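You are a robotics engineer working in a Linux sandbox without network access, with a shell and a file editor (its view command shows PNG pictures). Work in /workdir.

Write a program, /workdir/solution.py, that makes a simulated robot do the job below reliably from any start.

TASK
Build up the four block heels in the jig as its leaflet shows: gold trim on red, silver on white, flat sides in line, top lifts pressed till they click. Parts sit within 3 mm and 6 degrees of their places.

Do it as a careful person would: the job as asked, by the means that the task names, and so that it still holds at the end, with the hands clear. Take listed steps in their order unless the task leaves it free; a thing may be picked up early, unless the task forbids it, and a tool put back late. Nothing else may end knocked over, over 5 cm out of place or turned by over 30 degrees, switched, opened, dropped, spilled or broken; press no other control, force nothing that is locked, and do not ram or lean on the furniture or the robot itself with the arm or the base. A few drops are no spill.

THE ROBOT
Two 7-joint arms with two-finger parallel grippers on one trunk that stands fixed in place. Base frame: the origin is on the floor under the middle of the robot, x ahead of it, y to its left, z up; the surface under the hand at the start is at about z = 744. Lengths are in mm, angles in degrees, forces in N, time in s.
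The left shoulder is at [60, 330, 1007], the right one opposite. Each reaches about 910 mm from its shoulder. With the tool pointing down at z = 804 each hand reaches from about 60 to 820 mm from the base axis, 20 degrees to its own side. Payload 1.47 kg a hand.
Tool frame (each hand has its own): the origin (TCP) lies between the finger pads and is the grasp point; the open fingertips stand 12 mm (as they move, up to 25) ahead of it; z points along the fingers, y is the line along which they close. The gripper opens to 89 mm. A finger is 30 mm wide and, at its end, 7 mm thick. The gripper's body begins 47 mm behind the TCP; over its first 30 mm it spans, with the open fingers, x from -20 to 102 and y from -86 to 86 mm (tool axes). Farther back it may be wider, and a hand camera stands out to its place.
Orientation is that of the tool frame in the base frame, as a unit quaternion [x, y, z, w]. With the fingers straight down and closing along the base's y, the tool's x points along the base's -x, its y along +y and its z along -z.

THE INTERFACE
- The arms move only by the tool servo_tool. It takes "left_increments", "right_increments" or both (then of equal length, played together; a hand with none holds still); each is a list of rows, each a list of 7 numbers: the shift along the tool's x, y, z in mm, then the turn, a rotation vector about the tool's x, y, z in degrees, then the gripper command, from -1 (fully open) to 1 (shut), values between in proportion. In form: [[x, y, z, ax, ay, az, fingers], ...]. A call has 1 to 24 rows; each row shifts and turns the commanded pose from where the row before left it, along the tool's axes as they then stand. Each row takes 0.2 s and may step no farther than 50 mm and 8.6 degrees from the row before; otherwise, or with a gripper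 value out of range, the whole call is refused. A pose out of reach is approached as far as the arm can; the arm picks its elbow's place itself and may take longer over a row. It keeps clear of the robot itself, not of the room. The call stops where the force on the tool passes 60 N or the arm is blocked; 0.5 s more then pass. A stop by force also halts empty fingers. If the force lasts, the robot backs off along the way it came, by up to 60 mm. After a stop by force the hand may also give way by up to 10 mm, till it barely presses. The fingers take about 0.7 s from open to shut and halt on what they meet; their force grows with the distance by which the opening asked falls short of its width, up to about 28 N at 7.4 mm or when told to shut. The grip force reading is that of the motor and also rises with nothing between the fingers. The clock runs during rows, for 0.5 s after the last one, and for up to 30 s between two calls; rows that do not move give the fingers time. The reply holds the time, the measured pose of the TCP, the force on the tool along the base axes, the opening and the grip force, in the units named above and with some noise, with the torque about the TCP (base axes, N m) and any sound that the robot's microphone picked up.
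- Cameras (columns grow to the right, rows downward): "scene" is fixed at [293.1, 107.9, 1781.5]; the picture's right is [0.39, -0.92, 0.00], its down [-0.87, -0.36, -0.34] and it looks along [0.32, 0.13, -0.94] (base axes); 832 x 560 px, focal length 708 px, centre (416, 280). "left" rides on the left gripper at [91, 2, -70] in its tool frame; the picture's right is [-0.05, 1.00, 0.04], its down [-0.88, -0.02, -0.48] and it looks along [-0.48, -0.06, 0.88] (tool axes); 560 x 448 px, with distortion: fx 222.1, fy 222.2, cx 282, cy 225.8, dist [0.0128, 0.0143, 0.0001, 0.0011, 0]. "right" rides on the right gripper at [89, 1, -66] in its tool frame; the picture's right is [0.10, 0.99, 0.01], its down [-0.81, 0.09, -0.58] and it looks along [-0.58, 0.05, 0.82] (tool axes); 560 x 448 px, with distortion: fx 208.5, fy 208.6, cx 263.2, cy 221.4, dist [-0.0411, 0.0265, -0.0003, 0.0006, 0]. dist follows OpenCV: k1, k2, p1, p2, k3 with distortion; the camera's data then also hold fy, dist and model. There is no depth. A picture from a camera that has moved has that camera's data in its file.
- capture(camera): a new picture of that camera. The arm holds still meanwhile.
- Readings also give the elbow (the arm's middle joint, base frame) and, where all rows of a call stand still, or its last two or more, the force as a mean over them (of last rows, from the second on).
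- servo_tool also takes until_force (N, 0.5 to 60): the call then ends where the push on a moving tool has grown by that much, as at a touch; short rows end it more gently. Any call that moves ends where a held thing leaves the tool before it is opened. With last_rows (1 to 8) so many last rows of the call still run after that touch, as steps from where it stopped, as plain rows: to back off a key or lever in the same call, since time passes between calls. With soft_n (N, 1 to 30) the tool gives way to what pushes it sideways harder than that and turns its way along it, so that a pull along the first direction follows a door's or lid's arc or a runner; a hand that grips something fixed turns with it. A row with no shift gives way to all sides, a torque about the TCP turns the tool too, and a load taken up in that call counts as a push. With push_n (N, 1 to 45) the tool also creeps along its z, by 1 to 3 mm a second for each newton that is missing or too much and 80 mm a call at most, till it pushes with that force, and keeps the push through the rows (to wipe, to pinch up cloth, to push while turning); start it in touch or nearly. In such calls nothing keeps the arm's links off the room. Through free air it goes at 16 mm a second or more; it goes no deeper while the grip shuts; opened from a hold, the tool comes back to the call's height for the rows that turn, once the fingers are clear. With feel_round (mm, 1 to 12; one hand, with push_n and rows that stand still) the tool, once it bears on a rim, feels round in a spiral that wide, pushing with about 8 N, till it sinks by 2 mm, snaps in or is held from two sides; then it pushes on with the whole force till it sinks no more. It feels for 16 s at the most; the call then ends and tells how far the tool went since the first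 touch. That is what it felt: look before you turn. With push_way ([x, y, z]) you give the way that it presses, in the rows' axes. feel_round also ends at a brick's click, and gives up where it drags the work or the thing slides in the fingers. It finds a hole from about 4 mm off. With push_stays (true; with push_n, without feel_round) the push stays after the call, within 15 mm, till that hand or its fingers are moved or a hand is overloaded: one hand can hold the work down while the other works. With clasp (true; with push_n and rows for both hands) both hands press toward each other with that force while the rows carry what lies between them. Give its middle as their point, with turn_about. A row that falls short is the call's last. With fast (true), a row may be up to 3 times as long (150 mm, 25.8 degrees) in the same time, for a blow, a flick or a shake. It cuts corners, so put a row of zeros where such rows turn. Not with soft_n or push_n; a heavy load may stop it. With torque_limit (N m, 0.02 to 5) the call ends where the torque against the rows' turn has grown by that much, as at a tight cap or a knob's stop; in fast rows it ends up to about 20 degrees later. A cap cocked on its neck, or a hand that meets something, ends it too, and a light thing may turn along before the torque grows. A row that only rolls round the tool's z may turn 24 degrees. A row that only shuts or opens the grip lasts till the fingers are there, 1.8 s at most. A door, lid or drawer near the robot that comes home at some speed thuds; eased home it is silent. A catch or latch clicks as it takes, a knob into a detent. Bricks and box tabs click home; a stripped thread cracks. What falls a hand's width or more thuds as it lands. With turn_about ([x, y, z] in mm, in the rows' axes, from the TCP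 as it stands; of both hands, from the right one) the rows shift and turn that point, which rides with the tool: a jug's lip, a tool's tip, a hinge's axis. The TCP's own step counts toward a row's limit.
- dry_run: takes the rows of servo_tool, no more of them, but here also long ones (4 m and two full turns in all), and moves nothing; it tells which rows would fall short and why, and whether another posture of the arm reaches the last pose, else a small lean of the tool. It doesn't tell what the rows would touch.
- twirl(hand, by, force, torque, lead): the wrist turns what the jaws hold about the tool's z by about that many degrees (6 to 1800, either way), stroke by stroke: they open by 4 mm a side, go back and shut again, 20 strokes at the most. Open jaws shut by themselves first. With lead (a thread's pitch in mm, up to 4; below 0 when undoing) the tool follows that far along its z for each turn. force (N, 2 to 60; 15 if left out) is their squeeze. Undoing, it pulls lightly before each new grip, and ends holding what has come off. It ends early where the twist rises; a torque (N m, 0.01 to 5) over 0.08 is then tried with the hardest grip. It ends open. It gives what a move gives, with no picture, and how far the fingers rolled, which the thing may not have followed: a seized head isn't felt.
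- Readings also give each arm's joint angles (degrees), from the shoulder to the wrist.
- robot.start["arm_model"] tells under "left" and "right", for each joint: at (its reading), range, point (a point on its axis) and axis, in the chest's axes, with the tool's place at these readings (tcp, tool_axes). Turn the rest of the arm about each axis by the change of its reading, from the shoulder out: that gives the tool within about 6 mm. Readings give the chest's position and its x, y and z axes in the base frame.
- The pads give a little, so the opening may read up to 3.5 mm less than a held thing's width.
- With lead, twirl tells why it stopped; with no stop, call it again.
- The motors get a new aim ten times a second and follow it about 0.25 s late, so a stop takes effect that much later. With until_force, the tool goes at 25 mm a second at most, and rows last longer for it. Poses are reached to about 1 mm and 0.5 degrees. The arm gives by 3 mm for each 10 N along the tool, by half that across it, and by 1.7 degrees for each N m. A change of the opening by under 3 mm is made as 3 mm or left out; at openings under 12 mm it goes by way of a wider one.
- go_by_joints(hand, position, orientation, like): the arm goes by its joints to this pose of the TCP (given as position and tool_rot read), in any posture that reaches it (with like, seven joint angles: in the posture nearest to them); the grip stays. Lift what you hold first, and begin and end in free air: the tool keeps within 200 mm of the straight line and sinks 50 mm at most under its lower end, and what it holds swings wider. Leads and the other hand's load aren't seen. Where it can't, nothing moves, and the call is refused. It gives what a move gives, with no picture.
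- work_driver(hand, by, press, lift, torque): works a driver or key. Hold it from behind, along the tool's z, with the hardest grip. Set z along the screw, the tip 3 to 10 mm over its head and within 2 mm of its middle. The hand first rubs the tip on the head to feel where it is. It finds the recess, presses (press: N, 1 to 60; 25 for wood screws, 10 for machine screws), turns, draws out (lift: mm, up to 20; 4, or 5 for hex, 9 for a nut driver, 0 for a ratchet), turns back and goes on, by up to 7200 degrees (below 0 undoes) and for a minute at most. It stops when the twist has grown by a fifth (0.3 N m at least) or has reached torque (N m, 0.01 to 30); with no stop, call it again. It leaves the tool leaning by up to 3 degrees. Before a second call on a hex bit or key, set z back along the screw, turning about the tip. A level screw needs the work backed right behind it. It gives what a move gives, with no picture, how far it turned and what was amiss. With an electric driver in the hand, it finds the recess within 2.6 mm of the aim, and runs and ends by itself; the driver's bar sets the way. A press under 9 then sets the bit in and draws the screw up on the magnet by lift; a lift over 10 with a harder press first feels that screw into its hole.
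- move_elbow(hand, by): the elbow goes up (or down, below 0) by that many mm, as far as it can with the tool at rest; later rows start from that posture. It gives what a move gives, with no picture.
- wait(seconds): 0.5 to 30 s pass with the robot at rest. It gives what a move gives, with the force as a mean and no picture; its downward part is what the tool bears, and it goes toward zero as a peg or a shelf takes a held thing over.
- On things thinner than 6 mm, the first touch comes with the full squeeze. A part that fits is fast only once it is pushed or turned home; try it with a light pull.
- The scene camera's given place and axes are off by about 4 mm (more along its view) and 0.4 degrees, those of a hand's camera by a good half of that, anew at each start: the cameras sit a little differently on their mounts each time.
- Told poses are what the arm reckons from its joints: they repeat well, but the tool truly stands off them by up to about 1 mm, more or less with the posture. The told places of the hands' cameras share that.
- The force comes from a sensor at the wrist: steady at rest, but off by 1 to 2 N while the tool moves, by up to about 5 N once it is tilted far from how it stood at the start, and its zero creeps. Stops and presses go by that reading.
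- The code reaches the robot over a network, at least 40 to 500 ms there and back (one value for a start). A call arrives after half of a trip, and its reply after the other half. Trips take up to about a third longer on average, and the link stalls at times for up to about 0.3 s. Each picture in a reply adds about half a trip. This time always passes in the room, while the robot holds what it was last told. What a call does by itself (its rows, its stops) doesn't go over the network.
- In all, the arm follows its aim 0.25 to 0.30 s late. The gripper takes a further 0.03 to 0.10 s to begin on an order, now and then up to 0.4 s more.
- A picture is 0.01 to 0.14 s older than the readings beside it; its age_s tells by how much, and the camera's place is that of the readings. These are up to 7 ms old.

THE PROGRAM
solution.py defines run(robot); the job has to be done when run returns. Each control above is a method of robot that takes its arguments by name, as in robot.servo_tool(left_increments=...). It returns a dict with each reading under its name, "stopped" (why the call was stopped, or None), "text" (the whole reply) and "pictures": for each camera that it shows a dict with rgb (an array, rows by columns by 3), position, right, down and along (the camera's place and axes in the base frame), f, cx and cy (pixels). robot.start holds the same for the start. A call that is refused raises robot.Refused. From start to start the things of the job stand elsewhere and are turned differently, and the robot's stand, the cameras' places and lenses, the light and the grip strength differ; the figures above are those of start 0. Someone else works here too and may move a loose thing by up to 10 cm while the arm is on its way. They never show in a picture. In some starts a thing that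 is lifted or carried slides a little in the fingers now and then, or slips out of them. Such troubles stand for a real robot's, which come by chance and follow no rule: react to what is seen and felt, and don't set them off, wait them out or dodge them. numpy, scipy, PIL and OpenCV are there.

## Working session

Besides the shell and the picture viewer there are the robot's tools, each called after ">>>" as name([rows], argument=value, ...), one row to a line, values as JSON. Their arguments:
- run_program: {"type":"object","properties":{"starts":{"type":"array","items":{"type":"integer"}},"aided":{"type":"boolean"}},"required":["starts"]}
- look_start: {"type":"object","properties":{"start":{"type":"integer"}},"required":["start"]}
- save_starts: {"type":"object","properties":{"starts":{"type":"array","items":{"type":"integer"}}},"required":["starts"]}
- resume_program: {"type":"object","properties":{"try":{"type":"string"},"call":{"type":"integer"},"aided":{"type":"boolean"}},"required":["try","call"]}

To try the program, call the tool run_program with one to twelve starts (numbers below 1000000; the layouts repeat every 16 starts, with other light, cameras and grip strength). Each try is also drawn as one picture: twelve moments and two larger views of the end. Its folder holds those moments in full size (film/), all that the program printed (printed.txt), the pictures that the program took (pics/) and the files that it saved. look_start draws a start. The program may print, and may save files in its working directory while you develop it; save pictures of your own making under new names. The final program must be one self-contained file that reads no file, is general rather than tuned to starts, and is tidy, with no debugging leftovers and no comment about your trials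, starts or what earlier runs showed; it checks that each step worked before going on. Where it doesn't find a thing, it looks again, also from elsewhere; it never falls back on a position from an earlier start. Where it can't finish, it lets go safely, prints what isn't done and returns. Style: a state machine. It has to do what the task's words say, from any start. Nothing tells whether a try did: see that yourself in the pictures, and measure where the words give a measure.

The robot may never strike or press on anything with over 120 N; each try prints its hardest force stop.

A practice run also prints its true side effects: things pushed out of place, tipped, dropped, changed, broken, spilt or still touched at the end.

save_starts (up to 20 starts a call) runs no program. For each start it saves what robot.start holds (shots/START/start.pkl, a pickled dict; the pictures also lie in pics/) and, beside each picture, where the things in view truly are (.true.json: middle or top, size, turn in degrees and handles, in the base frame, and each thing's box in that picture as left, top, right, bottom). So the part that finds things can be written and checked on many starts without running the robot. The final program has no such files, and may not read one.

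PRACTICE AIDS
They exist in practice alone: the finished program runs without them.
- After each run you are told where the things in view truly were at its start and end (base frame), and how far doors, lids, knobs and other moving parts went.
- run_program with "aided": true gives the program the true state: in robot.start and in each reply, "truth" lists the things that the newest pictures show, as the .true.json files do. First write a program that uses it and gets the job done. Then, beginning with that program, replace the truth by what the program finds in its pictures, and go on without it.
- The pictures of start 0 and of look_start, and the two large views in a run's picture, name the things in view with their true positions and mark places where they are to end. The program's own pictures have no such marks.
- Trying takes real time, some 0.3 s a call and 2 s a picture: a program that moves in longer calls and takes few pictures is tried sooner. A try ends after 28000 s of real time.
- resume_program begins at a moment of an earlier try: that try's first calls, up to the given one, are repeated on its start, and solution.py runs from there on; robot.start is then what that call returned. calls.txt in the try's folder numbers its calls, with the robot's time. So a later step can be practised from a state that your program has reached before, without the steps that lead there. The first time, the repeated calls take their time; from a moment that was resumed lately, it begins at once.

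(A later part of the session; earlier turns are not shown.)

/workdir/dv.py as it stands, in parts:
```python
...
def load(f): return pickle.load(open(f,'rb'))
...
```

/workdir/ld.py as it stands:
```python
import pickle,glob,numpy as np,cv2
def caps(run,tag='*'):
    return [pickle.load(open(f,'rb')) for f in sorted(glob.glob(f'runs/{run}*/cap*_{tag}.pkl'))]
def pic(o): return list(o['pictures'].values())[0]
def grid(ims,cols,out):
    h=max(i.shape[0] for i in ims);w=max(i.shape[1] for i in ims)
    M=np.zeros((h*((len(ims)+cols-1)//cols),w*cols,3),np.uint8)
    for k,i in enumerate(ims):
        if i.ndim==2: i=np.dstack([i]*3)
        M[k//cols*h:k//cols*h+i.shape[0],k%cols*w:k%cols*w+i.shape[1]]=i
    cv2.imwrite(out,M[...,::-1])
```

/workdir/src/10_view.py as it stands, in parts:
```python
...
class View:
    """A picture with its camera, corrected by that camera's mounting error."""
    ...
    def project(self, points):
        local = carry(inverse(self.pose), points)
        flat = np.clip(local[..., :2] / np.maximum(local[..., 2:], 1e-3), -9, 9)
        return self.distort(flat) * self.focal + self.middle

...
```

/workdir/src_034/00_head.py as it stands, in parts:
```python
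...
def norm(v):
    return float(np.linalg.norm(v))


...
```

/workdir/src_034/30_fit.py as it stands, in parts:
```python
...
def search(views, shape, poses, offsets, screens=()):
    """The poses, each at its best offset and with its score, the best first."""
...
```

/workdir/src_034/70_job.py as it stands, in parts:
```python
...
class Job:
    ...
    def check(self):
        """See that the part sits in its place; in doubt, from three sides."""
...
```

View /workdir/runs/034_start101/film.png

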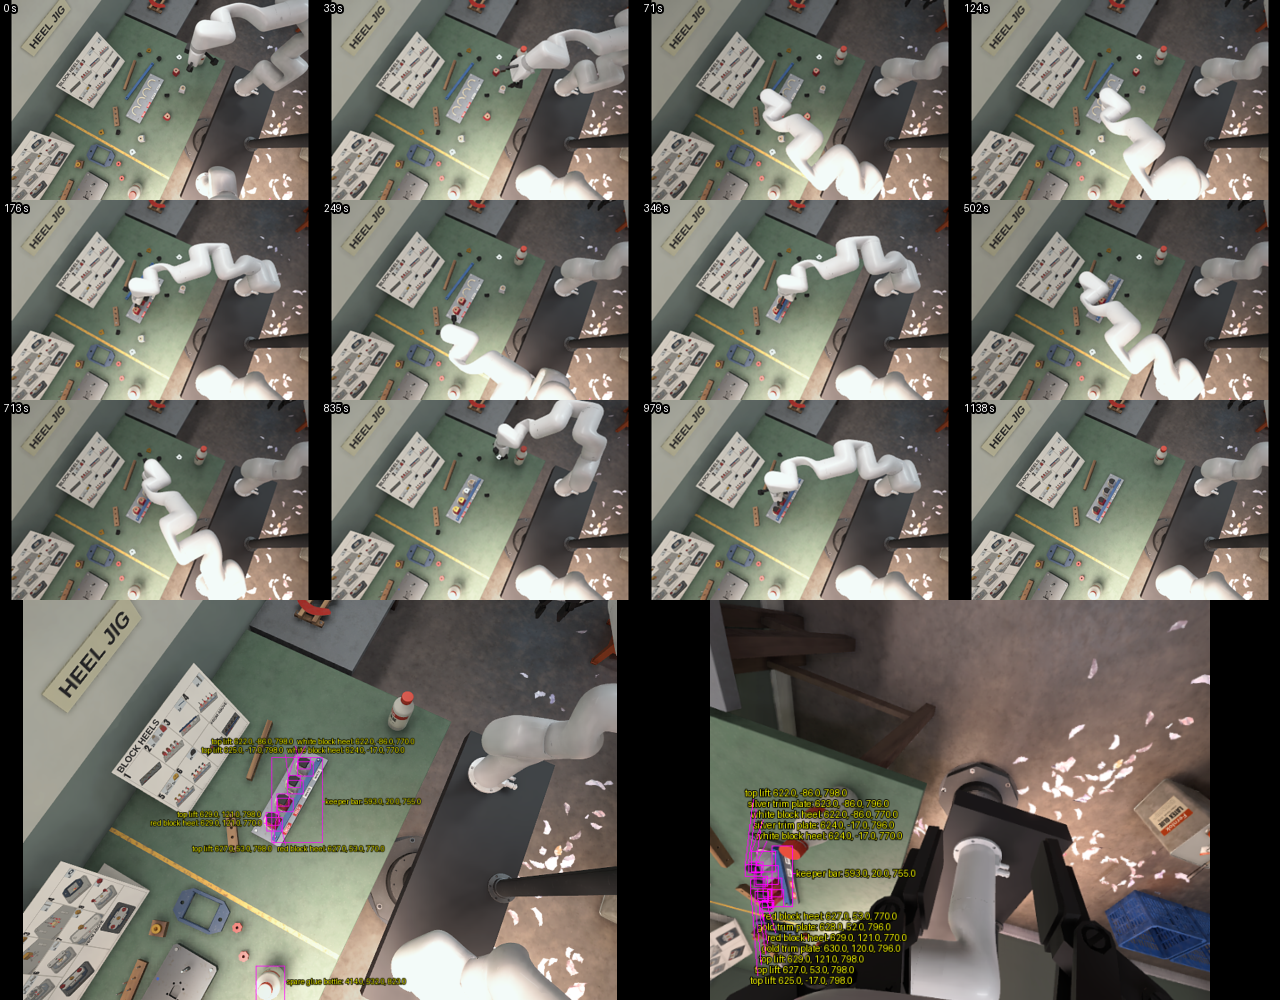

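```bash
cd /workdir && cat build.sh dev/log.py dev/devjob.py; ls runs/034_start101/film; wc -l runs/034_start101/calls.txt; grep -n -i "stop" runs/034_start106/calls.txt | head -20; head -5 runs/034_start106/calls.txt
```

```text
#!/bin/sh
# dev build; "./build.sh final" gives the clean program
cd /workdir
if [ "$1" = final ]; then cat src/*.py | grep -v "^ *note(" > solution.py; else cat src/*.py dev/log.py dev/devjob.py $1 > solution.py; fi
python3 -c "import solution"


import pickle, time
np.set_printoptions(precision=2, suppress=True, linewidth=170)
class Logged:
    def __init__(s, robot, verbose=False):
        s._r=robot; s.start=robot.start; s.Refused=robot.Refused; s.n=0; s.last=dict(robot.start); s.tag=''; s.verbose=verbose
        s.f=open('log.txt','w'); s.truth=robot.start.get('truth')
        for c in ('left','right','scene'):
            if c not in s.start['pictures']: s.start['pictures'][c]=robot.capture(camera=c)['pictures'][c]; s.n+=1
        pickle.dump({k:v for k,v in robot.start.items()},open('start.pkl','wb'))
    def note(s,*a):
        print('#',*a,file=s.f,flush=True)
    def __getattr__(s,name):
        def call(**kw):
            try: o=getattr(s._r,name)(**kw); s.n+=1
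            except s.Refused as e:
                s.note('! REFUSED',name,str(e)[:60],*[np.round(kw[k],0) for k in('position','like') if k in kw],'from',np.round(s.last.get(str(kw.get('hand'))+'_joint angles',0))); raise
            if 'truth' in o: s.truth=o['truth']
            if name=='capture':
                d=dict(o); d['last']={k:v for k,v in s.last.items() if k not in('pictures','text','truth','arm_model')}
                pickle.dump(d,open(f"cap{s.n:04d}_{kw['camera']}_{s.tag}.pkl",'wb')); print(s.n,'capture',kw['camera'],s.tag,file=s.f,flush=True)
            elif name!='dry_run':
                s.last.update(o); h=kw.get('hand') or ('right' if 'right_increments' in kw else 'left')
                rows=kw.get(h+'_increments'); opt={k:v for k,v in kw.items() if 'increments' not in k and k not in('hand','position','orientation','like')}
                extra=[l for l in o['text'].split('\n') if not l.startswith(('left','right','time','chest'))]
                print(s.n,o['time'],name[:5],h[0],np.sum(rows,0)[:3] if rows else '',opt or '','p',o[h+'_position'],'F',o[h+'_force'],'gap',o[h+'_finger_gap'],o[h+'_gripper_force'],' | '.join(e.replace('the force on the tool changed by as much as was asked; the commanded pose now lies on the row\'s line, as far along as the tool got','touch') for e in extra),file=s.f,flush=True)
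            return o
        return call


import traceback
NAMES={'heel':'block heel','keeper':'keeper','tube':'tube','trim':'trim','lift':'lift'}
class DevJob(Job):
    def __init__(s, robot):
        super().__init__(robot); s.robot=robot; s.k=0; globals()['note']=s.note
        names=[n for n in vars(Job) if not n.startswith('_')]
        for name in names[names.index('survey'):]: setattr(s,name,s.wrapped(name,getattr(s,name)))
        if 'RESUME' in globals():
            d=pickle.load(open(RESUME,'rb')); b=s.bench; b.set_jig(d['jig']); b.labels=d['labels']; b.top=cv2.imdecode(d['top'],0); b.clutter=cv2.imdecode(d['clutter'],0)
            b.carved=cv2.imdecode(d.get('carved',d['clutter']),0); b.things+=[Thing(k,b.scale,p,c) for k,p,c in d['things']]
            for t,(i,done) in zip(s.steps,d['steps']): t.part,t.done=b.things[i] if i else None,done
            for a,e in zip(s.hands.arms,d['E']): a.mount_error[:]=e; a.grip=float(np.clip(1-2*a.gap/FULL_GAP,-1,1))
            s.survey=s.choose; s.lost_at=np.array(globals().get("LOST",b.jig.place),float)
    def wrapped(s,name,f):
        def g():
            s.robot.tag=f'{s.step}'.replace(' ','')+'-'+name; t=time.process_time()
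            if name=='choose': s.dump()
            s.robot.note('STATE',s.step,name,'call',s.robot.n)
            try: r=f()
            except Trouble as e: s.robot.note('TROUBLE',s.step,name,e); raise
            if name in('measure_jig','find_parts'): s.robot.note('jig',s.bench.jig.place,round(yaw_of(s.bench.jig.pose),2),'level',round(s.bench.level,2),'scale',round(s.bench.scale,3),*[a.mount_error for a in s.hands.arms],s.bench.labels)
            if name=='find_parts': s.robot.note('found',len(s.bench.things))
            if name=='choose' and r==s.approach: s.robot.note('PLAN',s.step,s.arm.side,s.part.place,f't{tilt_of(s.part.pose):.0f}>{tilt_of(s.plan.goal):.0f} g{s.plan.grasp.good_for}','lean',round(180-tilt_of(s.part.pose@s.plan.grasp.tool)),round(180-tilt_of(s.plan.goal@s.plan.grasp.tool)),'yaw',round(yaw_of(s.plan.grasp.tool)),'final' if s.plan.final else f'RELAY {place_of(s.plan.goal)}')
            return r
        g.__name__=name
        return g
    def dump(s):
        b=s.bench
        d=dict(jig=[*b.jig.place,yaw_of(b.jig.pose),b.scale],labels=b.labels,top=cv2.imencode('.png',b.top)[1],carved=cv2.imencode('.png',b.carved)[1],clutter=cv2.imencode('.png',b.clutter)[1],things=[(t.kind,t.pose,t.colour) for t in b.things[1:]],E=[a.mount_error for a in s.hands.arms],steps=[(b.things.index(t.part) if t.part in b.things else None,t.done) for t in s.steps])
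        pickle.dump(d,open(f'state{s.robot.n:04d}.pkl','wb'))
    def err(s,thing,pose):
        c=[t for t in (s.robot.truth or []) if NAMES.get(thing.kind,'#') in t['name']]
        if not c: return ''
        k=thing.shape.corners; mid=carry(pose,(k.min(0)+k.max(0))/2); t=min(c,key=lambda t:norm(mid-t['centre']))
        return f"true-est {np.round(t['centre']-mid,1)} yaw {wrap(t['yaw']+90-yaw_of(pose)) if thing.kind!='tube' else 0:.1f} tilt {t['tilt']}/{tilt_of(pose):.1f}"
    def note(s,what,*a):
        if what in('seen','held'):
            thing,pose,share,view=a; old=view.tool@s.arm.hold if what=='held' else thing.pose
            d=place_of(pose)-place_of(old); r=turn_of(pose@inverse(old))
            if what=='held': d=d@view.tool[:3,:3]; r=r@view.tool[:3,:3]
            s.robot.note(what,thing.kind,f'share {share:.2f} moved',d,'turned',r.round(1),s.err(thing,pose))
            im=cv2.resize(view.rgb,None,fx=2,fy=2,interpolation=cv2.INTER_CUBIC).clip(0,255).astype(np.uint8)
            for p in edge_pixels(view,thing.shape,pose,s.bench.screens(thing) if what=='seen' else ())[1]: cv2.circle(im,(int(round(2*p[0]+.5)),int(round(2*p[1]+.5))),1,(0,255,255),-1)
            if thing.kind not in('jig','keeper'): im=cv2.getRectSubPix(im,(280,280),tuple(map(float,2*view.project(carry(pose,thing.shape.corners.mean(0))))))
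            cv2.imwrite(f'ov{s.robot.n:04d}_{s.robot.tag}_{what}_{thing.kind}.jpg',im[...,::-1])
        elif what=='lost':
            s.dump()
            cv2.imwrite(f'lost{s.robot.n:04d}.jpg',np.hstack([v.rgb for v in a[0]])[...,::-1].astype(np.uint8))
            s.robot.note('! lost at',a[1].round(),[(t['centre'],t['yaw'],t['tilt']) for t in s.robot.truth or [] if NAMES[s.step.kind] in t['name'] and 'rack' not in t['name'] and norm((t['centre']-a[1])[:2])<130])
        else: s.robot.note(what,*a)
def run(robot):
    robot=Logged(robot)
    try: DevJob(robot).run()
    except Exception: print(traceback.format_exc()[-900:])
00_0s.png
01_33s.png
02_71s.png
03_124s.png
04_176s.png
05_249s.png
06_346s.png
07_502s.png
08_713s.png
09_835s.png
10_979s.png
11_1138s.png
690 runs/034_start101/calls.txt
1 1.2 s servo_tool
2 2.9 s go_by_joints
3 5.2 s go_by_joints
4 6.8 s go_by_joints
5 8.4 s go_by_joints
```

```bash
cd /workdir && python3 - <<'E'
import glob,json,numpy as np
fs=sorted(glob.glob('runs/034_start101/pics/*.json'))
for f in fs[-42:]:
    d=json.load(open(f)); print(f.split('/')[-1],np.round(d['position']),np.round(d['along'],2))
E
cat mont.py up.py
```

```text
495_right.json [626. 145. 924.] [-0.07 -0.56 -0.83]
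502_right.json [624. 145. 923.] [-0.06 -0.56 -0.82]
509_left.json [608. 314. 887.] [-0.44  0.31 -0.84]
511_left.json [609. 314. 856.] [-0.44  0.31 -0.84]
516_left.json [609. 314. 827.] [-0.44  0.31 -0.84]
519_left.json [710. -23. 920.] [-0.53  0.06 -0.85]
528_left.json [712. -22. 914.] [-0.56  0.06 -0.83]
535_right.json [ 503. -435.  891.] [ 0.29  0.5  -0.82]
537_right.json [ 503. -435.  859.] [ 0.29  0.5  -0.82]
543_right.json [ 503. -434.  832.] [ 0.28  0.49 -0.82]
547_right.json [622.   4. 926.] [-0.06 -0.55 -0.83]
556_right.json [621.   5. 923.] [-0.06 -0.55 -0.83]
562_left.json [624. 286. 918.] [ 0.23  0.02 -0.97]
564_left.json [623. 284. 885.] [ 0.24  0.02 -0.97]
569_left.json [622. 283. 857.] [ 0.24  0.03 -0.97]
574_left.json [732. 117. 902.] [-0.77  0.06 -0.63]
581_left.json [733. 114. 894.] [-0.79  0.08 -0.61]
584_left.json [543. 127. 939.] [ 0.54 -0.06 -0.84]
596_left.json [702.  73. 942.] [-0.44  0.32 -0.84]
603_right.json [482. -45. 938.] [-0.04  0.04 -1.  ]
605_right.json [484. -46. 906.] [-0.06  0.06 -1.  ]
610_right.json [483. -46. 878.] [-0.05  0.05 -1.  ]
614_right.json [722.  53. 934.] [-0.58  0.06 -0.82]
631_right.json [719.  55. 932.] [-0.57  0.05 -0.82]
634_right.json [535.  52. 943.] [ 0.57 -0.06 -0.82]
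652_right.json [708. 101. 946.] [-0.52 -0.23 -0.82]
655_right.json [ 806. -223.  938.] [-0.01  0.03 -1.  ]
657_right.json [ 805. -224.  905.] [-0.    0.04 -1.  ]
662_right.json [ 804. -227.  878.] [ 0.    0.06 -1.  ]
665_right.json [720. -17. 933.] [-0.58  0.06 -0.81]
672_right.json [720. -16. 929.] [-0.58  0.06 -0.81]
676_right.json [532. -19. 943.] [ 0.57 -0.06 -0.82]
687_right.json [718. -16. 921.] [-0.57  0.06 -0.82]
690_right.json [533. -19. 943.] [ 0.57 -0.06 -0.82]
705_right.json [708.  27. 946.] [-0.53 -0.21 -0.82]
708_right.json [ 648. -310.  930.] [ 0.1   0.1  -0.99]
711_right.json [ 649. -306.  899.] [ 0.08  0.06 -0.99]
716_right.json [ 650. -304.  871.] [ 0.09  0.06 -0.99]
719_right.json [721. -86. 921.] [-0.69  0.07 -0.72]
726_right.json [721. -86. 918.] [-0.68  0.07 -0.73]
729_right.json [530. -87. 942.] [ 0.57 -0.06 -0.82]
742_right.json [703. -39. 946.] [-0.52 -0.23 -0.82]
import sys
from PIL import Image, ImageDraw
def mont(files,out,cols=2,s=1.0,box=None,labels=None):
    ims=[Image.open(f).convert('RGB') for f in files]
    if box: ims=[i.crop(box) for i in ims]
    ims=[i.resize((int(i.width*s),int(i.height*s)),Image.LANCZOS) for i in ims]
    w=max(i.width for i in ims);h=max(i.height for i in ims)
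    rows=(len(ims)+cols-1)//cols
    M=Image.new('RGB',(w*cols,h*rows))
    for k,i in enumerate(ims):
        M.paste(i,((k%cols)*w,(k//cols)*h))
        ImageDraw.Draw(M).text(((k%cols)*w+3,(k//cols)*h+3),(labels[k] if labels else files[k][-34:]),fill=(255,255,0))
    M.save(out)
if __name__=='__main__':
    mont(sys.argv[4:],sys.argv[1],int(sys.argv[2]),float(sys.argv[3]))
import sys
from PIL import Image
def up(src,box,s,out):
    im=Image.open(src).convert('RGB').crop(box)
    im.resize((int(im.width*s),int(im.height*s)),Image.LANCZOS).save(out)
if __name__=='__main__':
    a=sys.argv
    up(a[1],tuple(map(int,a[2:6])),float(a[6]),a[7])
```

```bash
cd /workdir && cat dv.py; cat dev/stack.py; cat src/10_view.py | sed -n 1,110p
```

```text
import glob,pickle,sys,time
for _f in sorted(glob.glob('/workdir/src/*.py')): exec(compile(open(_f).read(),_f,'exec'))
from ld import *
np.set_printoptions(precision=2, suppress=True, linewidth=170)
def ortho(v,x0,x1,y0,y1,z,res):
    xs=np.arange(x1,x0,-res);ys=np.arange(y1,y0,-res)
    P=np.stack([*np.meshgrid(xs,ys,indexing='ij'),np.full((len(xs),len(ys)),z)],-1)
    px=v.project(P); return (sample(v.rgb,px)*v.shows(px)[...,None]).astype(np.uint8)
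def overlay(view,items,centre=None,r=50,size=300,screens=()):
    if centre is None: c=view.middle
    else: c=view.project(np.array(centre,float))
    x0,y0=c[0]-r,c[1]-r; k=size/(2*r)
    im=cv2.warpAffine(view.rgb,np.array([[k,0,-k*x0],[0,k,-k*y0]]),(size,size),flags=cv2.INTER_CUBIC).clip(0,255).astype(np.uint8)
    for shape,pose in items:
        _,px,_=edge_pixels(view,shape,pose,screens)
        for p in px: cv2.circle(im,(int(round((p[0]-x0)*k)),int(round((p[1]-y0)*k))),1 if k>2.5 else 0,(0,255,255),-1)
    return im
def tool(last,h):
    P=shift(*last[h+'_position']); P[:3,:3]=Rotation.from_quat(last[h+'_tool_rot']).as_matrix(); return P
def mkview(o,E=None):
    c=list(o['pictures'])[0]; v=View(pic(o),E[c] if E else np.zeros(6)); v.cam=c
    if c!='scene': v.mask_hand(tool(o['last'],c),o['last'][c+'_finger_gap'])
    return v
def startview(s,c):
    st=pickle.load(open(f'shots/{s}/start.pkl','rb')); return mkview({'pictures':{c:st['pictures'][c]},'last':st})
def showmat(v,s=0.6):
    im=v.rgb.copy(); im[v.mat>0]=im[v.mat>0]*0.3+[0,0,150]; im[v.unhidden==0]=im[v.unhidden==0]*.8+[50,0,0]
    return cv2.resize(im.clip(0,255).astype(np.uint8),(336,250),interpolation=cv2.INTER_AREA)
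def loadstate(run,before=10**9):
    f=[f for f in sorted(glob.glob(f'runs/{run}/state*.pkl')) if int(f[-8:-4])<=before][-1]
    d=pickle.load(open(f,'rb')); b=Bench(); b.set_jig(d['jig']); b.labels=d['labels']
    b.top=cv2.imdecode(d['top'],0); b.clutter=cv2.imdecode(d['clutter'],0)
    b.things+=[Thing(k,b.scale,p,c) for k,p,c in d['things']]
    return b,dict(zip(('left','right'),d['E'])),d
def capfiles(run,tag): return sorted(glob.glob(f'runs/{run}/cap*_{tag}.pkl'))
def load(f): return pickle.load(open(f,'rb'))
def callno(f): return int(f.split('/cap')[1][:4])
def note(*a): pass
import dv,sys
from dv import *
out={}
for f in capfiles('023_start9','stack*'):
    b,E,d=loadstate('021_start9'); o=load(f); v=mkview(o,E); n=int(f.split('stack')[1][0]); spin=f.split('stack')[1][2:-4]
    parts=[b.things[d['steps'][k+n][0]] for k in(13,9)]; s=''
    for p,name in zip(parts,('top lift','trim')):
        sh=[]; dv.note=lambda *a: sh.append(a[3])
        b.see_again(p,[v],2.25,range(-12,13,2)); t=min([t for t in o['truth'] if name in t['name']],key=lambda t:norm(t['centre']-p.place))
        s+=f" {wrap(yaw_of(p.pose)-t['yaw']-90):4.1f}/{sh[0]*100:.0f} {(p.place-t['centre'])[:2].round(1)}"
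    out.setdefault(spin,[]).append(s)
for k in range(9): print(' |'.join(out[s][k] for s in ('115','150')))
# --------------------------------------------------------------- pictures

DIRECTIONS = 8


def sample(image, pixels):
    """The image's values at an array of (column, row) places."""
    flat = np.asarray(pixels, np.float32).reshape(-1, 2)
    padded = np.zeros((-(-max(len(flat), 1) // 512) * 512, 2), np.float32)
    padded[:len(flat)] = flat
    values = cv2.remap(image, padded.reshape(-1, 512, 2), None, cv2.INTER_LINEAR,
                       borderMode=cv2.BORDER_REPLICATE)
    values = values.reshape((len(padded),) + image.shape[2:])[:len(flat)]
    return values.reshape(np.shape(pixels)[:-1] + image.shape[2:])


def grown(image, cells):
    """The image with its high places widened, or narrowed if cells is below zero."""
    disc = cv2.getStructuringElement(cv2.MORPH_ELLIPSE, (2 * abs(int(cells)) + 1,) * 2)
    return cv2.dilate(image, disc) if cells > 0 else cv2.erode(image, disc)


def tint_of(rgb):
    """A colour without its brightness: the logarithms of green to red and of green to blue."""
    level = np.log(np.asarray(rgb, np.float32) + 4)
    return level[..., 1:2] - level[..., ::2]


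class View:
    """A picture with its camera, corrected by that camera's mounting error."""

    def __init__(self, picture, mount_error):
        self.rgb = cv2.GaussianBlur(np.ascontiguousarray(picture["rgb"], np.float32), (0, 0), 0.6)
        self.told = shift(*picture["position"])
        axes = np.column_stack([picture[name] for name in ("right", "down", "along")])
        self.told[:3, :3] = Rotation.from_matrix(axes).as_matrix()
        self.mount_error = mount_error
        self.focal = np.array([picture["f"], picture.get("fy", picture["f"])])
        self.middle = np.array([picture["cx"], picture["cy"]])
        self.distortion = picture.get("dist", np.zeros(5))
        r2, (k1, k2) = np.arange(0, 5, 0.05), self.distortion[:2]
        self.lens_limit = r2[1 + 3 * k1 * r2 + 5 * k2 * r2 * r2 > 0.3].max()
        self.size = np.array(self.rgb.shape[1::-1])
        self.unhidden = np.ones(self.rgb.shape[:2], np.uint8)
        self.neutral = np.zeros(2, np.float32)
        self.tool = None

    @property
    def pose(self):
        return self.told @ shift(*self.mount_error[:3]) @ turn(self.mount_error[3:])

    @property
    def eye(self):
        return place_of(self.pose)

    def distort(self, flat):
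        k1, k2, p1, p2, k3 = self.distortion
        x, y = flat[..., 0], flat[..., 1]
        r2 = np.minimum(x * x + y * y, self.lens_limit)
        radial = 1 + r2 * (k1 + r2 * (k2 + r2 * k3))
        return np.stack([x * radial + 2 * p1 * x * y + p2 * (r2 + 2 * x * x),
                         y * radial + 2 * p2 * x * y + p1 * (r2 + 2 * y * y)], -1)

    def project(self, points):
        local = carry(inverse(self.pose), points)
        flat = np.clip(local[..., :2] / np.maximum(local[..., 2:], 1e-3), -9, 9)
        return self.distort(flat) * self.focal + self.middle

    def shows(self, pixels, border=2):
        inside = np.all((pixels > border) & (pixels < self.size - 1 - border), -1)
        return inside & (sample(self.unhidden, pixels) > 0)

    def cover(self, clouds, grow):
        """The mask of what convex point clouds cover in the picture."""
        mask = np.zeros(self.unhidden.shape, np.uint8)
        for cloud in clouds:
            ahead = cloud[carry(inverse(self.pose), cloud)[:, 2] > 15]
            if len(ahead) > 2:
                hull = cv2.convexHull(np.round(16 * self.project(ahead)).astype(np.int32))
                cv2.fillConvexPoly(mask, hull, 1, shift=4)
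        return grown(mask, grow) > 0

    def mask_hand(self, tool, gap):
        """Leave out what the hand hides, and take its grey fingers as the neutral colour."""
        fingers, body = ([carry(tool, box_points([box], 12)) for box in boxes]
                         for boxes in (finger_boxes(gap), body_boxes(gap)))
        self.tool = tool
        self.unhidden[self.cover(fingers, 1) | self.cover(body, 6)] = 0
        self.neutral = tint_of(self.rgb[self.cover(fingers, -6)].mean(0)) - FINGER_TINT

    def halved(self):
        """The same view at half the size, where edges are broad and speckles are gone."""
        view = copy.copy(self)
        vars(view).pop("edge_maps", None)
        view.rgb, view.unhidden = cv2.pyrDown(self.rgb), self.unhidden[::2, ::2].copy()
        view.focal, view.middle, view.size = self.focal / 2, self.middle / 2, (self.size + 1) // 2
        return view

    @property
    def light(self):
        return cv2.transform(self.rgb, np.full((1, 3), 1 / 3))

    def edge_maps(self):
        """A map for each of some directions within a quarter turn.

        It is above 128 where the picture changes more along that direction than across it.
        """
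        pixels, noise, maps = np.float32(np.indices(self.size).T), 4 + 0.1 * self.light, []
```

```bash
cd /workdir && cat > dev/pc.py <<'E'
import json,sys
from dv import *
from PIL import Image
def pview(run,n):
    f=glob.glob(f'runs/{run}/pics/{int(n):03d}_*.json')[0]; d=json.load(open(f)); d['rgb']=np.array(Image.open(f[:-4]+'png').convert('RGB'))
    v=View(d,np.zeros(6)); v.raw=d['rgb']; return v
def crop(v,p,mm=32,size=300):
    r=mm*v.focal[0]/norm(v.eye-np.array(p,float)); c=v.project(np.array(p,float)); k=size/(2*r)
    return cv2.warpAffine(v.raw,np.array([[k,0,-k*(c[0]-r)],[0,k,-k*(c[1]-r)]]),(size,size),flags=cv2.INTER_CUBIC)
if __name__=='__main__':
    run=sys.argv[1]; p=eval(sys.argv[2])
    ims=[crop(pview(run,n),p) for n in sys.argv[3:]]
    while len(ims)%4: ims.append(ims[0]*0)
    cv2.imwrite('v/a.png',np.vstack([np.hstack(ims[i:i+4]) for i in range(0,len(ims),4)])[...,::-1])
E
python3 - <<'E'
import glob,json,numpy as np
fs=sorted(glob.glob('runs/034_start101/pics/*.json'))
for f in fs[-52:-42]:
    d=json.load(open(f)); print(f.split('/')[-1],np.round(d['position']),np.round(d['along'],2))
E
python3 -m dev.pc 034_start101 '(629,121,795)' 574 581 584 596; sed -n 574,600p runs/034_start101/calls.txt | tr '\n' ';'
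```

```text
449_left.json [ 677. -138.  933.] [-0.28  0.3  -0.91]
457_left.json [ 675. -135.  936.] [-0.26  0.28 -0.92]
460_left.json [825. 407. 886.] [-0.38 -0.39 -0.84]
462_left.json [826. 404. 854.] [-0.39 -0.38 -0.84]
467_left.json [827. 404. 826.] [-0.39 -0.37 -0.84]
470_left.json [713. 115. 922.] [-0.51  0.06 -0.86]
478_left.json [713. 116. 917.] [-0.52  0.05 -0.85]
485_right.json [ 848. -290.  891.] [-0.57 -0.04 -0.82]
487_right.json [ 848. -289.  859.] [-0.57 -0.04 -0.82]
492_right.json [ 848. -289.  831.] [-0.57 -0.03 -0.82]
574 962.4 s servo_tool;575 963.2 s servo_tool;576 965.6 s servo_tool;577 967.0 s servo_tool;578 968.2 s servo_tool;579 969.6 s servo_tool;580 969.7 s capture;581 972.6 s go_by_joints;582 975.2 s go_by_joints;583 975.3 s capture;584 979.4 s go_by_joints;585 980.8 s servo_tool;586 985.1 s servo_tool;587 986.1 s servo_tool;588 987.1 s servo_tool;589 988.2 s servo_tool;590 989.2 s servo_tool;591 990.2 s servo_tool;592 991.3 s servo_tool;593 992.3 s servo_tool;594 993.3 s servo_tool;595 994.4 s servo_tool;596 995.4 s servo_tool;597 997.4 s servo_tool;598 998.4 s servo_tool;599 999.9 s servo_tool;600 999.9 s capture;
```

View /workdir/v/a.png

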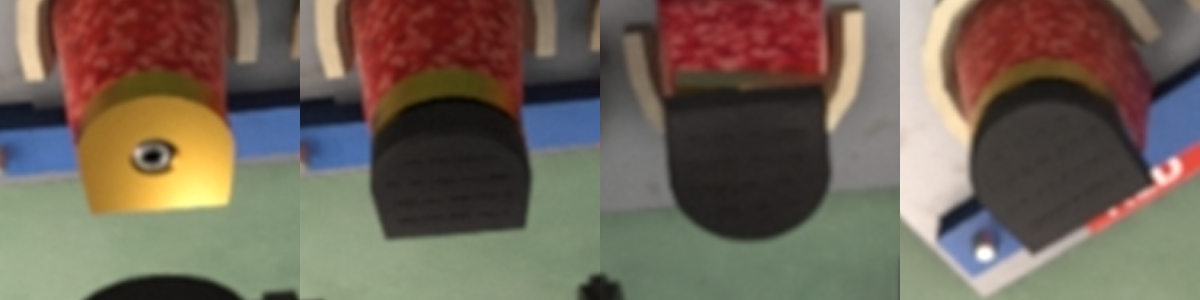

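```bash
cd /workdir; for r in 024 025 026; do python3 -m dev.yawtrack $r; done 2>&1 | sed 's/runs\///; s/-check//g' | cut -c1-330; sed -n 1,125p src/50_grasp.py; cat src/15_hand.py
```

```text
024_start10 [6] 0@trim1; [4] -1@trim2; [2] 0@trim3; [0] 0@trim4; [4] 3@lift2
024_start13 [6] 4@trim1; [3] 2@trim2; [1] 0@trim3; [-1] -1@trim4; [6] 2@lift1
024_start14 [8] 1@trim1; [6] 0@trim2; [4] 1@trim3; [2] 0@trim4; [8] 9@lift1; [8] -2@lift1
024_start31 [3] -1@trim1; [1] 1@trim2; [-1] 0@trim3; [-3] 0@trim4
025_start18 [7] 0@trim1; [5] -1@trim2; [3] 0@trim3; [0] 0@trim4
025_start19 [5] 0@trim1; [3] 0@trim2; [1] 0@trim3; [-1] -1@trim4; [5] 6@lift1; [5] 2@lift1; [1] 4@lift3
025_start23 [3] 0@trim1; [1] -1@trim2; [-2] -1@trim3; [-4] 0@trim4
025_start24 [6] 0@trim1; [4] -1@trim2; [2] 1@trim3; [0] 0@trim4; [4] -7@lift2; [4] -4@lift2; [4] 0@lift2; [2] 13@lift3; [2] 6@lift3; [2] 2@lift3; [2] 4@lift3
025_start47 [3] 0@trim1; [1] 0@trim2; [-1] -2@trim3; [-3] -1@trim4; [-1] 4@lift3; [-1] 1@lift3
026_start16 
026_start21 
026_start22 [4] 1@trim1; [2] 0@trim2; [0] -2@trim3; [-2] 1@trim4
026_start27 [13] 0@trim1; [11] -1@trim2; [9] -1@trim3; [7] 3@trim4; [13] 3@lift1; [13] 1@lift1; [7] -1@lift4
026_start28 [5] 1@trim1; [3] -1@trim2; [0] -2@trim3; [-2] 0@trim4; [5] -3@lift1; [3] -3@lift2; [3] 0@lift2
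026_start33 [10] -1@trim1; [8] 0@trim2; [6] 0@trim3; [3] 0@trim4; [10] 1@lift1
026_start36 [4] 0@trim1; [1] 0@trim2; [-1] -1@trim3; [-3] -3@trim4; [-1] -3@lift3
026_start41 [3] 0@trim1; [1] 0@trim2; [-1] 0@trim3; [-3] 1@trim4; [3] 15@lift1-approach; [3] 3@lift1
026_start42 [6] 0@trim1; [4] 0@trim2; [2] 0@trim3; [0] 0@trim4; [6] 3@lift1
026_start45 [6] 0@trim1; [3] 2@trim2; [1] -1@trim3; [-1] -1@trim4; [-1] 1@lift4


# ---------------------------------------------------------- choosing grasps

CARRYING, TIPPING, SEATING = range(3)
LEANS = (0, 8, -8, 16, -16, 25, -25, LIFT_TILT, -LIFT_TILT)
CORNER_HOLDS = ((0, 0), (0, 11), (0, -11), (15, -6.5), (-15, 6.5), (15, -23), (-15, 23),
                (30, -2), (-30, 2), *itertools.product((45, 55, 62), (-1, 3, 7)))
GRIP_POINTS = {"heel": [(-2, 0, 24)], "keeper": [(0, y, 12) for y in (0, 105, -105)],
               "tube": [(0, 0, TUBE_LENGTH - 6)], "trim": [(0, 0, 4)], "lift": [(0, 0, 4)]}
RELAY_COST, DEAD_END_COST = 6, 40


@dataclasses.dataclass
class Grasp:
    """The tool's pose in a part's frame, the part's width there, and what the hold is good for."""

    tool: np.ndarray
    width: float
    opening: float
    cost: float
    good_for: int = SEATING
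    on_floor: bool = False


@dataclasses.dataclass
class Plan:
    """An arm takes a part so and brings it to a goal, which is its seat if the plan is final."""

    arm: Arm
    grasp: Grasp
    goal: np.ndarray
    final: bool
    cost: float


def pinch(point, yaw, lean, width, inset=7.0):
    """The tool's pose with the edge of its fingertips through a point.

    When the tool leans, the point lies inset from the fingertips' lower corner.
    """
    aside = np.sign(lean) * (FINGER_HALF_WIDTH - inset)
    return upright(point, yaw) @ turn(-Y * lean) @ shift(aside, 0, tip_reach(width)) @ TOOL_DOWN


def usual_grasps(kind, scale):
    """The ways of holding a part from its upper side."""
    if kind == "tube":
        width, top = 2 * TUBE_RADIUS * scale, TUBE_LENGTH * scale
        return [Grasp(pinch(Z * (top - 13 + abs(lean) / 9), yaw, lean, width, 13), width, 21,
                      abs(lean) / 20) for yaw in range(0, 360, 20) for lean in LEANS[:8]]
    if kind == "keeper":
        width, thickness = KEEPER_WIDTH * scale, (KEEPER_HEIGHT - KEEPER_FEET) * scale
        grasps = []
        for yaw, gap, spare in itertools.product((90, -90), (0, 1, -1), (12, 6)):
            spot, cost = shift(y=gap * NEST_PITCH * scale), 1.5 * abs(gap) + 4 / spare
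            grasps += [Grasp(spot @ shift(z=5 + abs(roll) / 6) @ turn(Y * roll)
                             @ pinch((0, 0, 0), yaw, 0, width), width, width + spare,
                             cost + abs(roll) / 4, CARRYING if roll else SEATING)
                       for roll in (0, 6, -6, 12, -12, 18, -18)]
            grasps += [Grasp(spot @ shift(z=KEEPER_HEIGHT * scale - thickness / 2) @ turn(Y * roll)
                             @ pinch((0, 0, 0), yaw, 0, thickness), thickness, thickness + spare,
                             cost, TIPPING) for roll in (90, -90)]
        return grasps
    width = 2 * scale * {"heel": 19.0, "trim": TRIM_RADIUS, "lift": 16.2}[kind]
    grasps = []
    for yaw, lean, spare in itertools.product((0, 90, 180, 270), LEANS, (14, 7)):
        height = {"heel": 26 * scale, "trim": 1.8 + abs(lean) / 8.5, "lift": 1.8}[kind]
        if kind != "trim" or height < 5:
            grasps.append(Grasp(pinch(Z * height, yaw, lean, width), width, width + spare,
                                abs(lean) / (10 if kind == "trim" else 25) + 4 / spare))
        if kind == "lift":
            grasps.append(Grasp(pinch(Z * 4.5, yaw, lean, width, 3), width, width + spare,
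                                abs(lean) / 25 + 4 / spare + 2))
    return grasps


def bite(points):
    """How wide a part is between the pads, and how likely it is to slip from them.

    The points lie all over its edges, in the tool's axes and from its fingertips.
    """
    depths = np.minimum(FINGER_HALF_WIDTH - np.abs(points[:, 0]), -points[:, 2])
    held, near = points[depths > 1.5], points[depths > -4]
    if len(held) < 4 or np.ptp(near[:, 1]) > np.ptp(held[:, 1]) + 2.5:
        return 0.0, math.inf
    width = np.ptp(held[:, 1])
    one, other = (held[np.abs(held[:, 1] - end) < 0.5, ::2]
                  for end in (held[:, 1].min(), held[:, 1].max()))
    slant = np.linalg.norm(one[:, None] - other, axis=2).min() / max(width, 1)
    return width, np.ptp(near[:, 1]) - width + 8 * slant if slant < 0.55 else math.inf


def makeshift_grasps(part, scale):
    """The ways of taking a part as it lies, mostly between the fingertips' corners."""
    axes = part.pose[:3, :3]
    outline = np.vstack([part.corners, carry(part.pose, part.shape.edges[:, 0])])
    heading = bearing(axes[:, 2]) if 15 < tilt_of(part.pose) < 165 else yaw_of(part.pose)
    grasps = []
    for point, yaw, (lean, aside) in itertools.product(GRIP_POINTS[part.kind], range(0, 360, 10),
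                                                       CORNER_HOLDS):
        frame = upright(carry(part.pose, scale * np.array(point)), heading + yaw)
        local = carry(inverse(frame), outline)
        low, high = local.min(0), local.max(0)
        tips = aside, (low[1] + high[1]) / 2, max(low[2] + 1.2, -14 if part.kind == "lift" else -8)
        width, risk = bite(carry(inverse(pinch(tips, 0, lean, 0, 0)), local) - Z * tip_reach(0))
        closing = np.abs(frame[:3, 1] @ axes)[:2]
        square = (norm(closing) if tilt_of(part.pose) > 60 else closing.max()) > 0.98
        if not (math.isfinite(risk) and high[1] - low[1] < width + 7 < 77):
            continue
        good_for = SEATING if part.kind == "tube" and lean > 50 else TIPPING
        grasps += [Grasp(inverse(part.pose) @ frame @ pinch(tips, 0, lean, width, 0), width,
                         width + spare, 3 + risk + abs(lean) / 25 + (abs(aside) > 10) + 4 / spare,
                         good_for if square else CARRYING, on_floor=tips[2] < low[2] + 2)
                   for spare in (14, 7)]
    return grasps


def strain(arm, tool, gaps, relief, least=1):
    """How awkward a pose of the tool is; infinite where it is out of reach or has no room."""
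    if not (arm.reaches(tool, 5) and arm.reaches(shift(z=60) @ tool, 8)):
        return math.inf
    room = min(relief.room(arm.bulk(tool, gap)) for gap in gaps)
    if room < least:
        return math.inf


# --------------------------------------------------------- the hand's bulk

FULL_GAP = 88.8
FINGER_HALF_WIDTH = 15.0
FINGER_TINT = np.float32([0.0, 0.06])


def tip_reach(gap):
    """How far the fingertips stand ahead of the TCP at an opening."""
    return float(np.interp(gap, (0, 17, 33.6, 44.4, 55.7, 66.5, 78, FULL_GAP),
                           (25.0, 25.2, 24.7, 23.7, 22.1, 19.8, 16.6, 12.2)))


def finger_boxes(gap):
    """The (x, y, z) ranges that the fingers fill, in the tool's frame."""
    tip, pad = tip_reach(gap), gap / 2
    one = [((-15.5, 15.5), (pad, pad + 7), (tip - 15, tip)),
           ((-16, 16), (pad, pad + 9.5), (tip - 42, tip - 15))]
    return one + [(x, (-y[1], -y[0]), z) for x, y, z in one]


def body_boxes(gap):
    tip, pad = tip_reach(gap), gap / 2
    one = [((-18, 18), (pad + 1, pad + 22), (tip - 58, tip - 40)),
           ((-18, 18), (pad + 5, min(pad + 50, 87)), (-88, tip - 56))]
    return one + [(x, (-y[1], -y[0]), z) for x, y, z in one] + [
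        ((-22, 22), (-54, 54), (-77, -47)), ((-58, 34), (-58, 58), (-130, -77)),
        ((-44, 44), (-66, 66), (-165, -130))]


def box_points(boxes, spacing):
    """Points spread over the surfaces of boxes."""
    clouds = []
    for box in boxes:
        lines = [np.linspace(low, high, 2 + int((high - low) / spacing)) for low, high in box]
        cloud = np.stack(np.meshgrid(*lines), -1).reshape(-1, 3)
        clouds.append(cloud[np.any(np.isclose(cloud[:, :, None], box), (1, 2))])
    return np.vstack(clouds)


@functools.lru_cache(None)
def hand_points(gap, camera):
    """Points all over the hand, with its camera and the camera's stalk."""
    x, y, z = camera
    outrigger = [((x - 22, x + 24), (y - 22, y + 22), (z - 34, z + 14)),
                 ((30, x + 20), (-16, 16), (-165, z - 20)), ((-46, 46), (-46, 46), (-240, -165))]
    return np.vstack([box_points(finger_boxes(gap), 6), box_points(body_boxes(gap)[:4], 15),
                      box_points(body_boxes(gap)[4:] + outrigger, 25)])
```

```bash
cd /workdir && cat > dev/liftturn.py <<'E'
import sys,glob,pickle,re,numpy as np
from scipy.spatial.transform import Rotation as R
def near(T,name,p):
    c=[t for t in T if name in t['name'] and 'rack' not in t['name'] and np.hypot(*np.subtract(t['centre'][:2],p[:2]))<6]
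    return c[0] if c else None
for pre in sys.argv[1:]:
  for run in sorted(glob.glob(f'runs/{pre}*')):
    fs=sorted(glob.glob(run+'/cap*lift*.pkl')); L=open(run+'/log.txt').read().split('\n')
    for a,b in zip(fs,fs[1:]):
        if 'carry_over' in a and b.endswith('-check.pkl'):
            A,B=(pickle.load(open(f,'rb')) for f in(a,b)); h=a.split('/')[-1].split('_')[1]
            n0,n1=(int(f.split('/cap')[1][:4]) for f in(a,b))
            M=R.from_quat(A['last'][h+'_tool_rot']).as_matrix(); p=np.array(A['last'][h+'_position'])+20*M[:,2]
            lifts=[t for t in B['truth'] if t['name'].endswith('top lift')]
            if not lifts: continue
            l=min(lifts,key=lambda t:np.hypot(*(t['centre']-p)[:2])); t0,t1=near(A['truth'],'trim',l['centre']),near(B['truth'],'trim',l['centre'])
            if not(t0 and t1): continue
            lines=[x for x in L if x[:1].isdigit() and n0<int(x.split()[0])<n1 and 'capture' not in x]
            z=[(float(re.search(r' p \[(.*?)\]',x).group(1).replace(',',' ').split()[2])) for x in lines]
            low=min(z)+24.8*M[2,2]-15*abs(M[2,0])-(t0['centre'][2]+4)
            F=max(np.linalg.norm(np.array(re.search(r' F \[(.*?)\]',x).group(1).replace(',',' ').split(),float)) for x in lines)
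            l0=min([t for t in A['truth'] if t['name'].endswith('top lift')],key=lambda t:np.linalg.norm(t['centre']-p))
            print(run[5:].replace('start',''),a.split('_')[-2][:5],'d%3d'%((t1['yaw']-t0['yaw']+180)%360-180),'lean%3d'%np.degrees(np.arccos(-M[2,2])),'yaw%4d'%np.degrees(np.arctan2(M[1,0],M[0,0])),'low %4.1f'%low,'n',len(lines),'tilt',l0['tilt'],l['tilt'])
E
python3 -m dev.liftturn 021 024 025 026 | awk '{d=$0; sub(/.* d */,"",d); split(d,a," "); v=a[1]<0?-a[1]:a[1]; print v, $0}' | sort -n -r | cut -d' ' -f2- | head -75
```

```text
024_14 lift1 d  8 lean  0 yaw  -1 low  2.6 n 6 tilt 3 0
025_24 lift2 d -7 lean 15 yaw  98 low  5.4 n 6 tilt 2 0
025_47 lift3 d  6 lean  2 yaw   2 low  1.8 n 7 tilt 3 0
026_27 lift1 d  5 lean 26 yaw   4 low  0.8 n 12 tilt 6 0
025_19 lift1 d  5 lean  0 yaw -86 low  4.6 n 8 tilt 3 0
026_33 lift1 d  3 lean  0 yaw   1 low  3.3 n 6 tilt 3 0
026_28 lift1 d -3 lean  0 yaw  -2 low  2.3 n 6 tilt 1 0
025_47 lift1 d  3 lean  0 yaw   2 low  1.0 n 6 tilt 1 0
024_10 lift2 d  3 lean  0 yaw   2 low  3.5 n 6 tilt 3 0
021_1 lift3 d -3 lean  1 yaw   0 low  4.7 n 6 tilt 3 0
026_42 lift1 d  2 lean 15 yaw   0 low -1.0 n 6 tilt 1 0
026_41 lift4 d  2 lean 15 yaw   0 low  0.6 n 6 tilt 2 0
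026_36 lift3 d -2 lean  8 yaw   0 low  1.7 n 8 tilt 1 0
026_28 lift2 d -2 lean  8 yaw  -2 low  2.0 n 6 tilt 1 0
021_9 lift4 d -2 lean  0 yaw   0 low  3.3 n 14 tilt 3 0
026_45 lift4 d  1 lean  2 yaw  -5 low  1.1 n 6 tilt 2 0
026_36 lift2 d  1 lean  0 yaw   1 low  1.6 n 8 tilt 1 0
026_33 lift3 d -1 lean  2 yaw   1 low  2.7 n 6 tilt 3 0
026_33 lift2 d -1 lean  2 yaw   1 low  2.5 n 6 tilt 2 0
026_22 lift1 d -1 lean 16 yaw   2 low -0.3 n 6 tilt 1 0
025_47 lift4 d  1 lean 10 yaw   2 low  2.2 n 6 tilt 2 0
025_23 lift1 d  1 lean  0 yaw   3 low  1.6 n 8 tilt 1 0
025_19 lift4 d -1 lean 16 yaw   3 low  0.5 n 6 tilt 1 0
025_18 lift3 d  1 lean 17 yaw   7 low  0.2 n 6 tilt 1 0
025_18 lift2 d -1 lean 23 yaw   8 low  3.7 n 6 tilt 2 0
025_18 lift1 d  1 lean  0 yaw   8 low  3.5 n 6 tilt 3 0
024_31 lift3 d  1 lean  0 yaw   3 low  3.6 n 6 tilt 3 0
024_31 lift1 d  1 lean  0 yaw   3 low  2.9 n 8 tilt 1 0
024_14 lift3 d -1 lean  1 yaw  -1 low  3.0 n 6 tilt 2 0
024_13 lift4 d  1 lean  1 yaw  -5 low  1.0 n 6 tilt 3 0
024_10 lift1 d -1 lean 14 yaw   1 low  1.5 n 6 tilt 3 0
021_9 lift2 d -1 lean  0 yaw   0 low  3.6 n 11 tilt 3 0
021_4 lift1 d -1 lean  0 yaw   0 low  2.2 n 6 tilt 3 0
026_45 lift3 d  0 lean 10 yaw  -5 low  0.3 n 6 tilt 2 0
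026_45 lift2 d  0 lean 17 yaw  -4 low -0.5 n 6 tilt 1 0
026_45 lift1 d  0 lean 17 yaw  -5 low -0.5 n 6 tilt 1 0
026_42 lift4 d  0 lean  0 yaw   1 low  2.5 n 6 tilt 3 0
026_42 lift3 d  0 lean  0 yaw   1 low  0.8 n 6 tilt 1 0
026_42 lift2 d  0 lean  1 yaw   1 low  0.9 n 6 tilt 0 0
026_41 lift3 d  0 lean  1 yaw   0 low  1.9 n 6 tilt 0 0
026_41 lift2 d  0 lean  0 yaw   0 low  2.7 n 8 tilt 3 0
026_41 lift1 d  0 lean  2 yaw   0 low  1.6 n 6 tilt 3 0
026_36 lift4 d  0 lean  1 yaw   0 low  2.0 n 8 tilt 0 0
026_36 lift1 d  0 lean  0 yaw   0 low  2.5 n 6 tilt 3 0
026_33 lift4 d  0 lean  0 yaw   2 low  3.0 n 9 tilt 0 0
026_28 lift4 d  0 lean 15 yaw  -2 low  0.5 n 6 tilt 1 0
026_28 lift3 d  0 lean  0 yaw  -2 low  2.4 n 6 tilt 1 0
026_27 lift4 d  0 lean 17 yaw   5 low -0.0 n 6 tilt 1 0
026_27 lift3 d  0 lean  0 yaw   4 low  2.6 n 6 tilt 3 0
026_27 lift2 d  0 lean  2 yaw   5 low  1.9 n 6 tilt 0 0
026_22 lift4 d  0 lean 16 yaw   1 low  0.6 n 6 tilt 0 0
026_22 lift3 d  0 lean  0 yaw   2 low  2.0 n 6 tilt 2 0
026_22 lift2 d  0 lean  0 yaw   3 low  1.9 n 6 tilt 1 0
025_47 lift2 d  0 lean  0 yaw   2 low  0.9 n 6 tilt 0 0
025_24 lift4 d  0 lean  8 yaw   4 low  4.3 n 6 tilt 2 0
025_24 lift3 d  0 lean  0 yaw   6 low  2.9 n 6 tilt 0 0
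025_24 lift1 d  0 lean  0 yaw   6 low  2.0 n 6 tilt 3 0
025_23 lift4 d  0 lean 15 yaw   2 low  1.3 n 6 tilt 0 0
025_23 lift3 d  0 lean  0 yaw   2 low  2.4 n 6 tilt 1 0
025_23 lift2 d  0 lean  1 yaw   4 low  1.4 n 6 tilt 3 0
025_19 lift3 d  0 lean  0 yaw   3 low  2.0 n 6 tilt 0 0
025_19 lift2 d  0 lean  6 yaw   3 low  1.8 n 6 tilt 3 0
025_18 lift4 d  0 lean  0 yaw   7 low  2.2 n 6 tilt 0 0
024_31 lift2 d  0 lean 22 yaw   2 low  0.6 n 6 tilt 3 0
024_14 lift4 d  0 lean 16 yaw  -1 low  0.7 n 6 tilt 0 0
024_14 lift2 d  0 lean  6 yaw  -1 low  3.0 n 6 tilt 3 0
024_13 lift3 d  0 lean 10 yaw  -5 low  1.3 n 6 tilt 2 0
024_13 lift2 d  0 lean  0 yaw  -5 low  3.8 n 6 tilt 0 0
024_13 lift1 d  0 lean  0 yaw  -4 low  1.5 n 6 tilt 1 0
024_10 lift4 d  0 lean  0 yaw   1 low  2.4 n 6 tilt 2 0
024_10 lift3 d  0 lean  0 yaw   1 low  1.7 n 6 tilt 2 0
021_9 lift4 d  0 lean  1 yaw   0 low 13.8 n 9 tilt 4 0
021_9 lift3 d  0 lean  1 yaw   0 low  3.0 n 6 tilt 0 0
021_9 lift1 d  0 lean  0 yaw   0 low  2.8 n 6 tilt 0 0
021_4 lift4 d  0 lean  0 yaw   0 low  2.5 n 6 tilt 0 0
```

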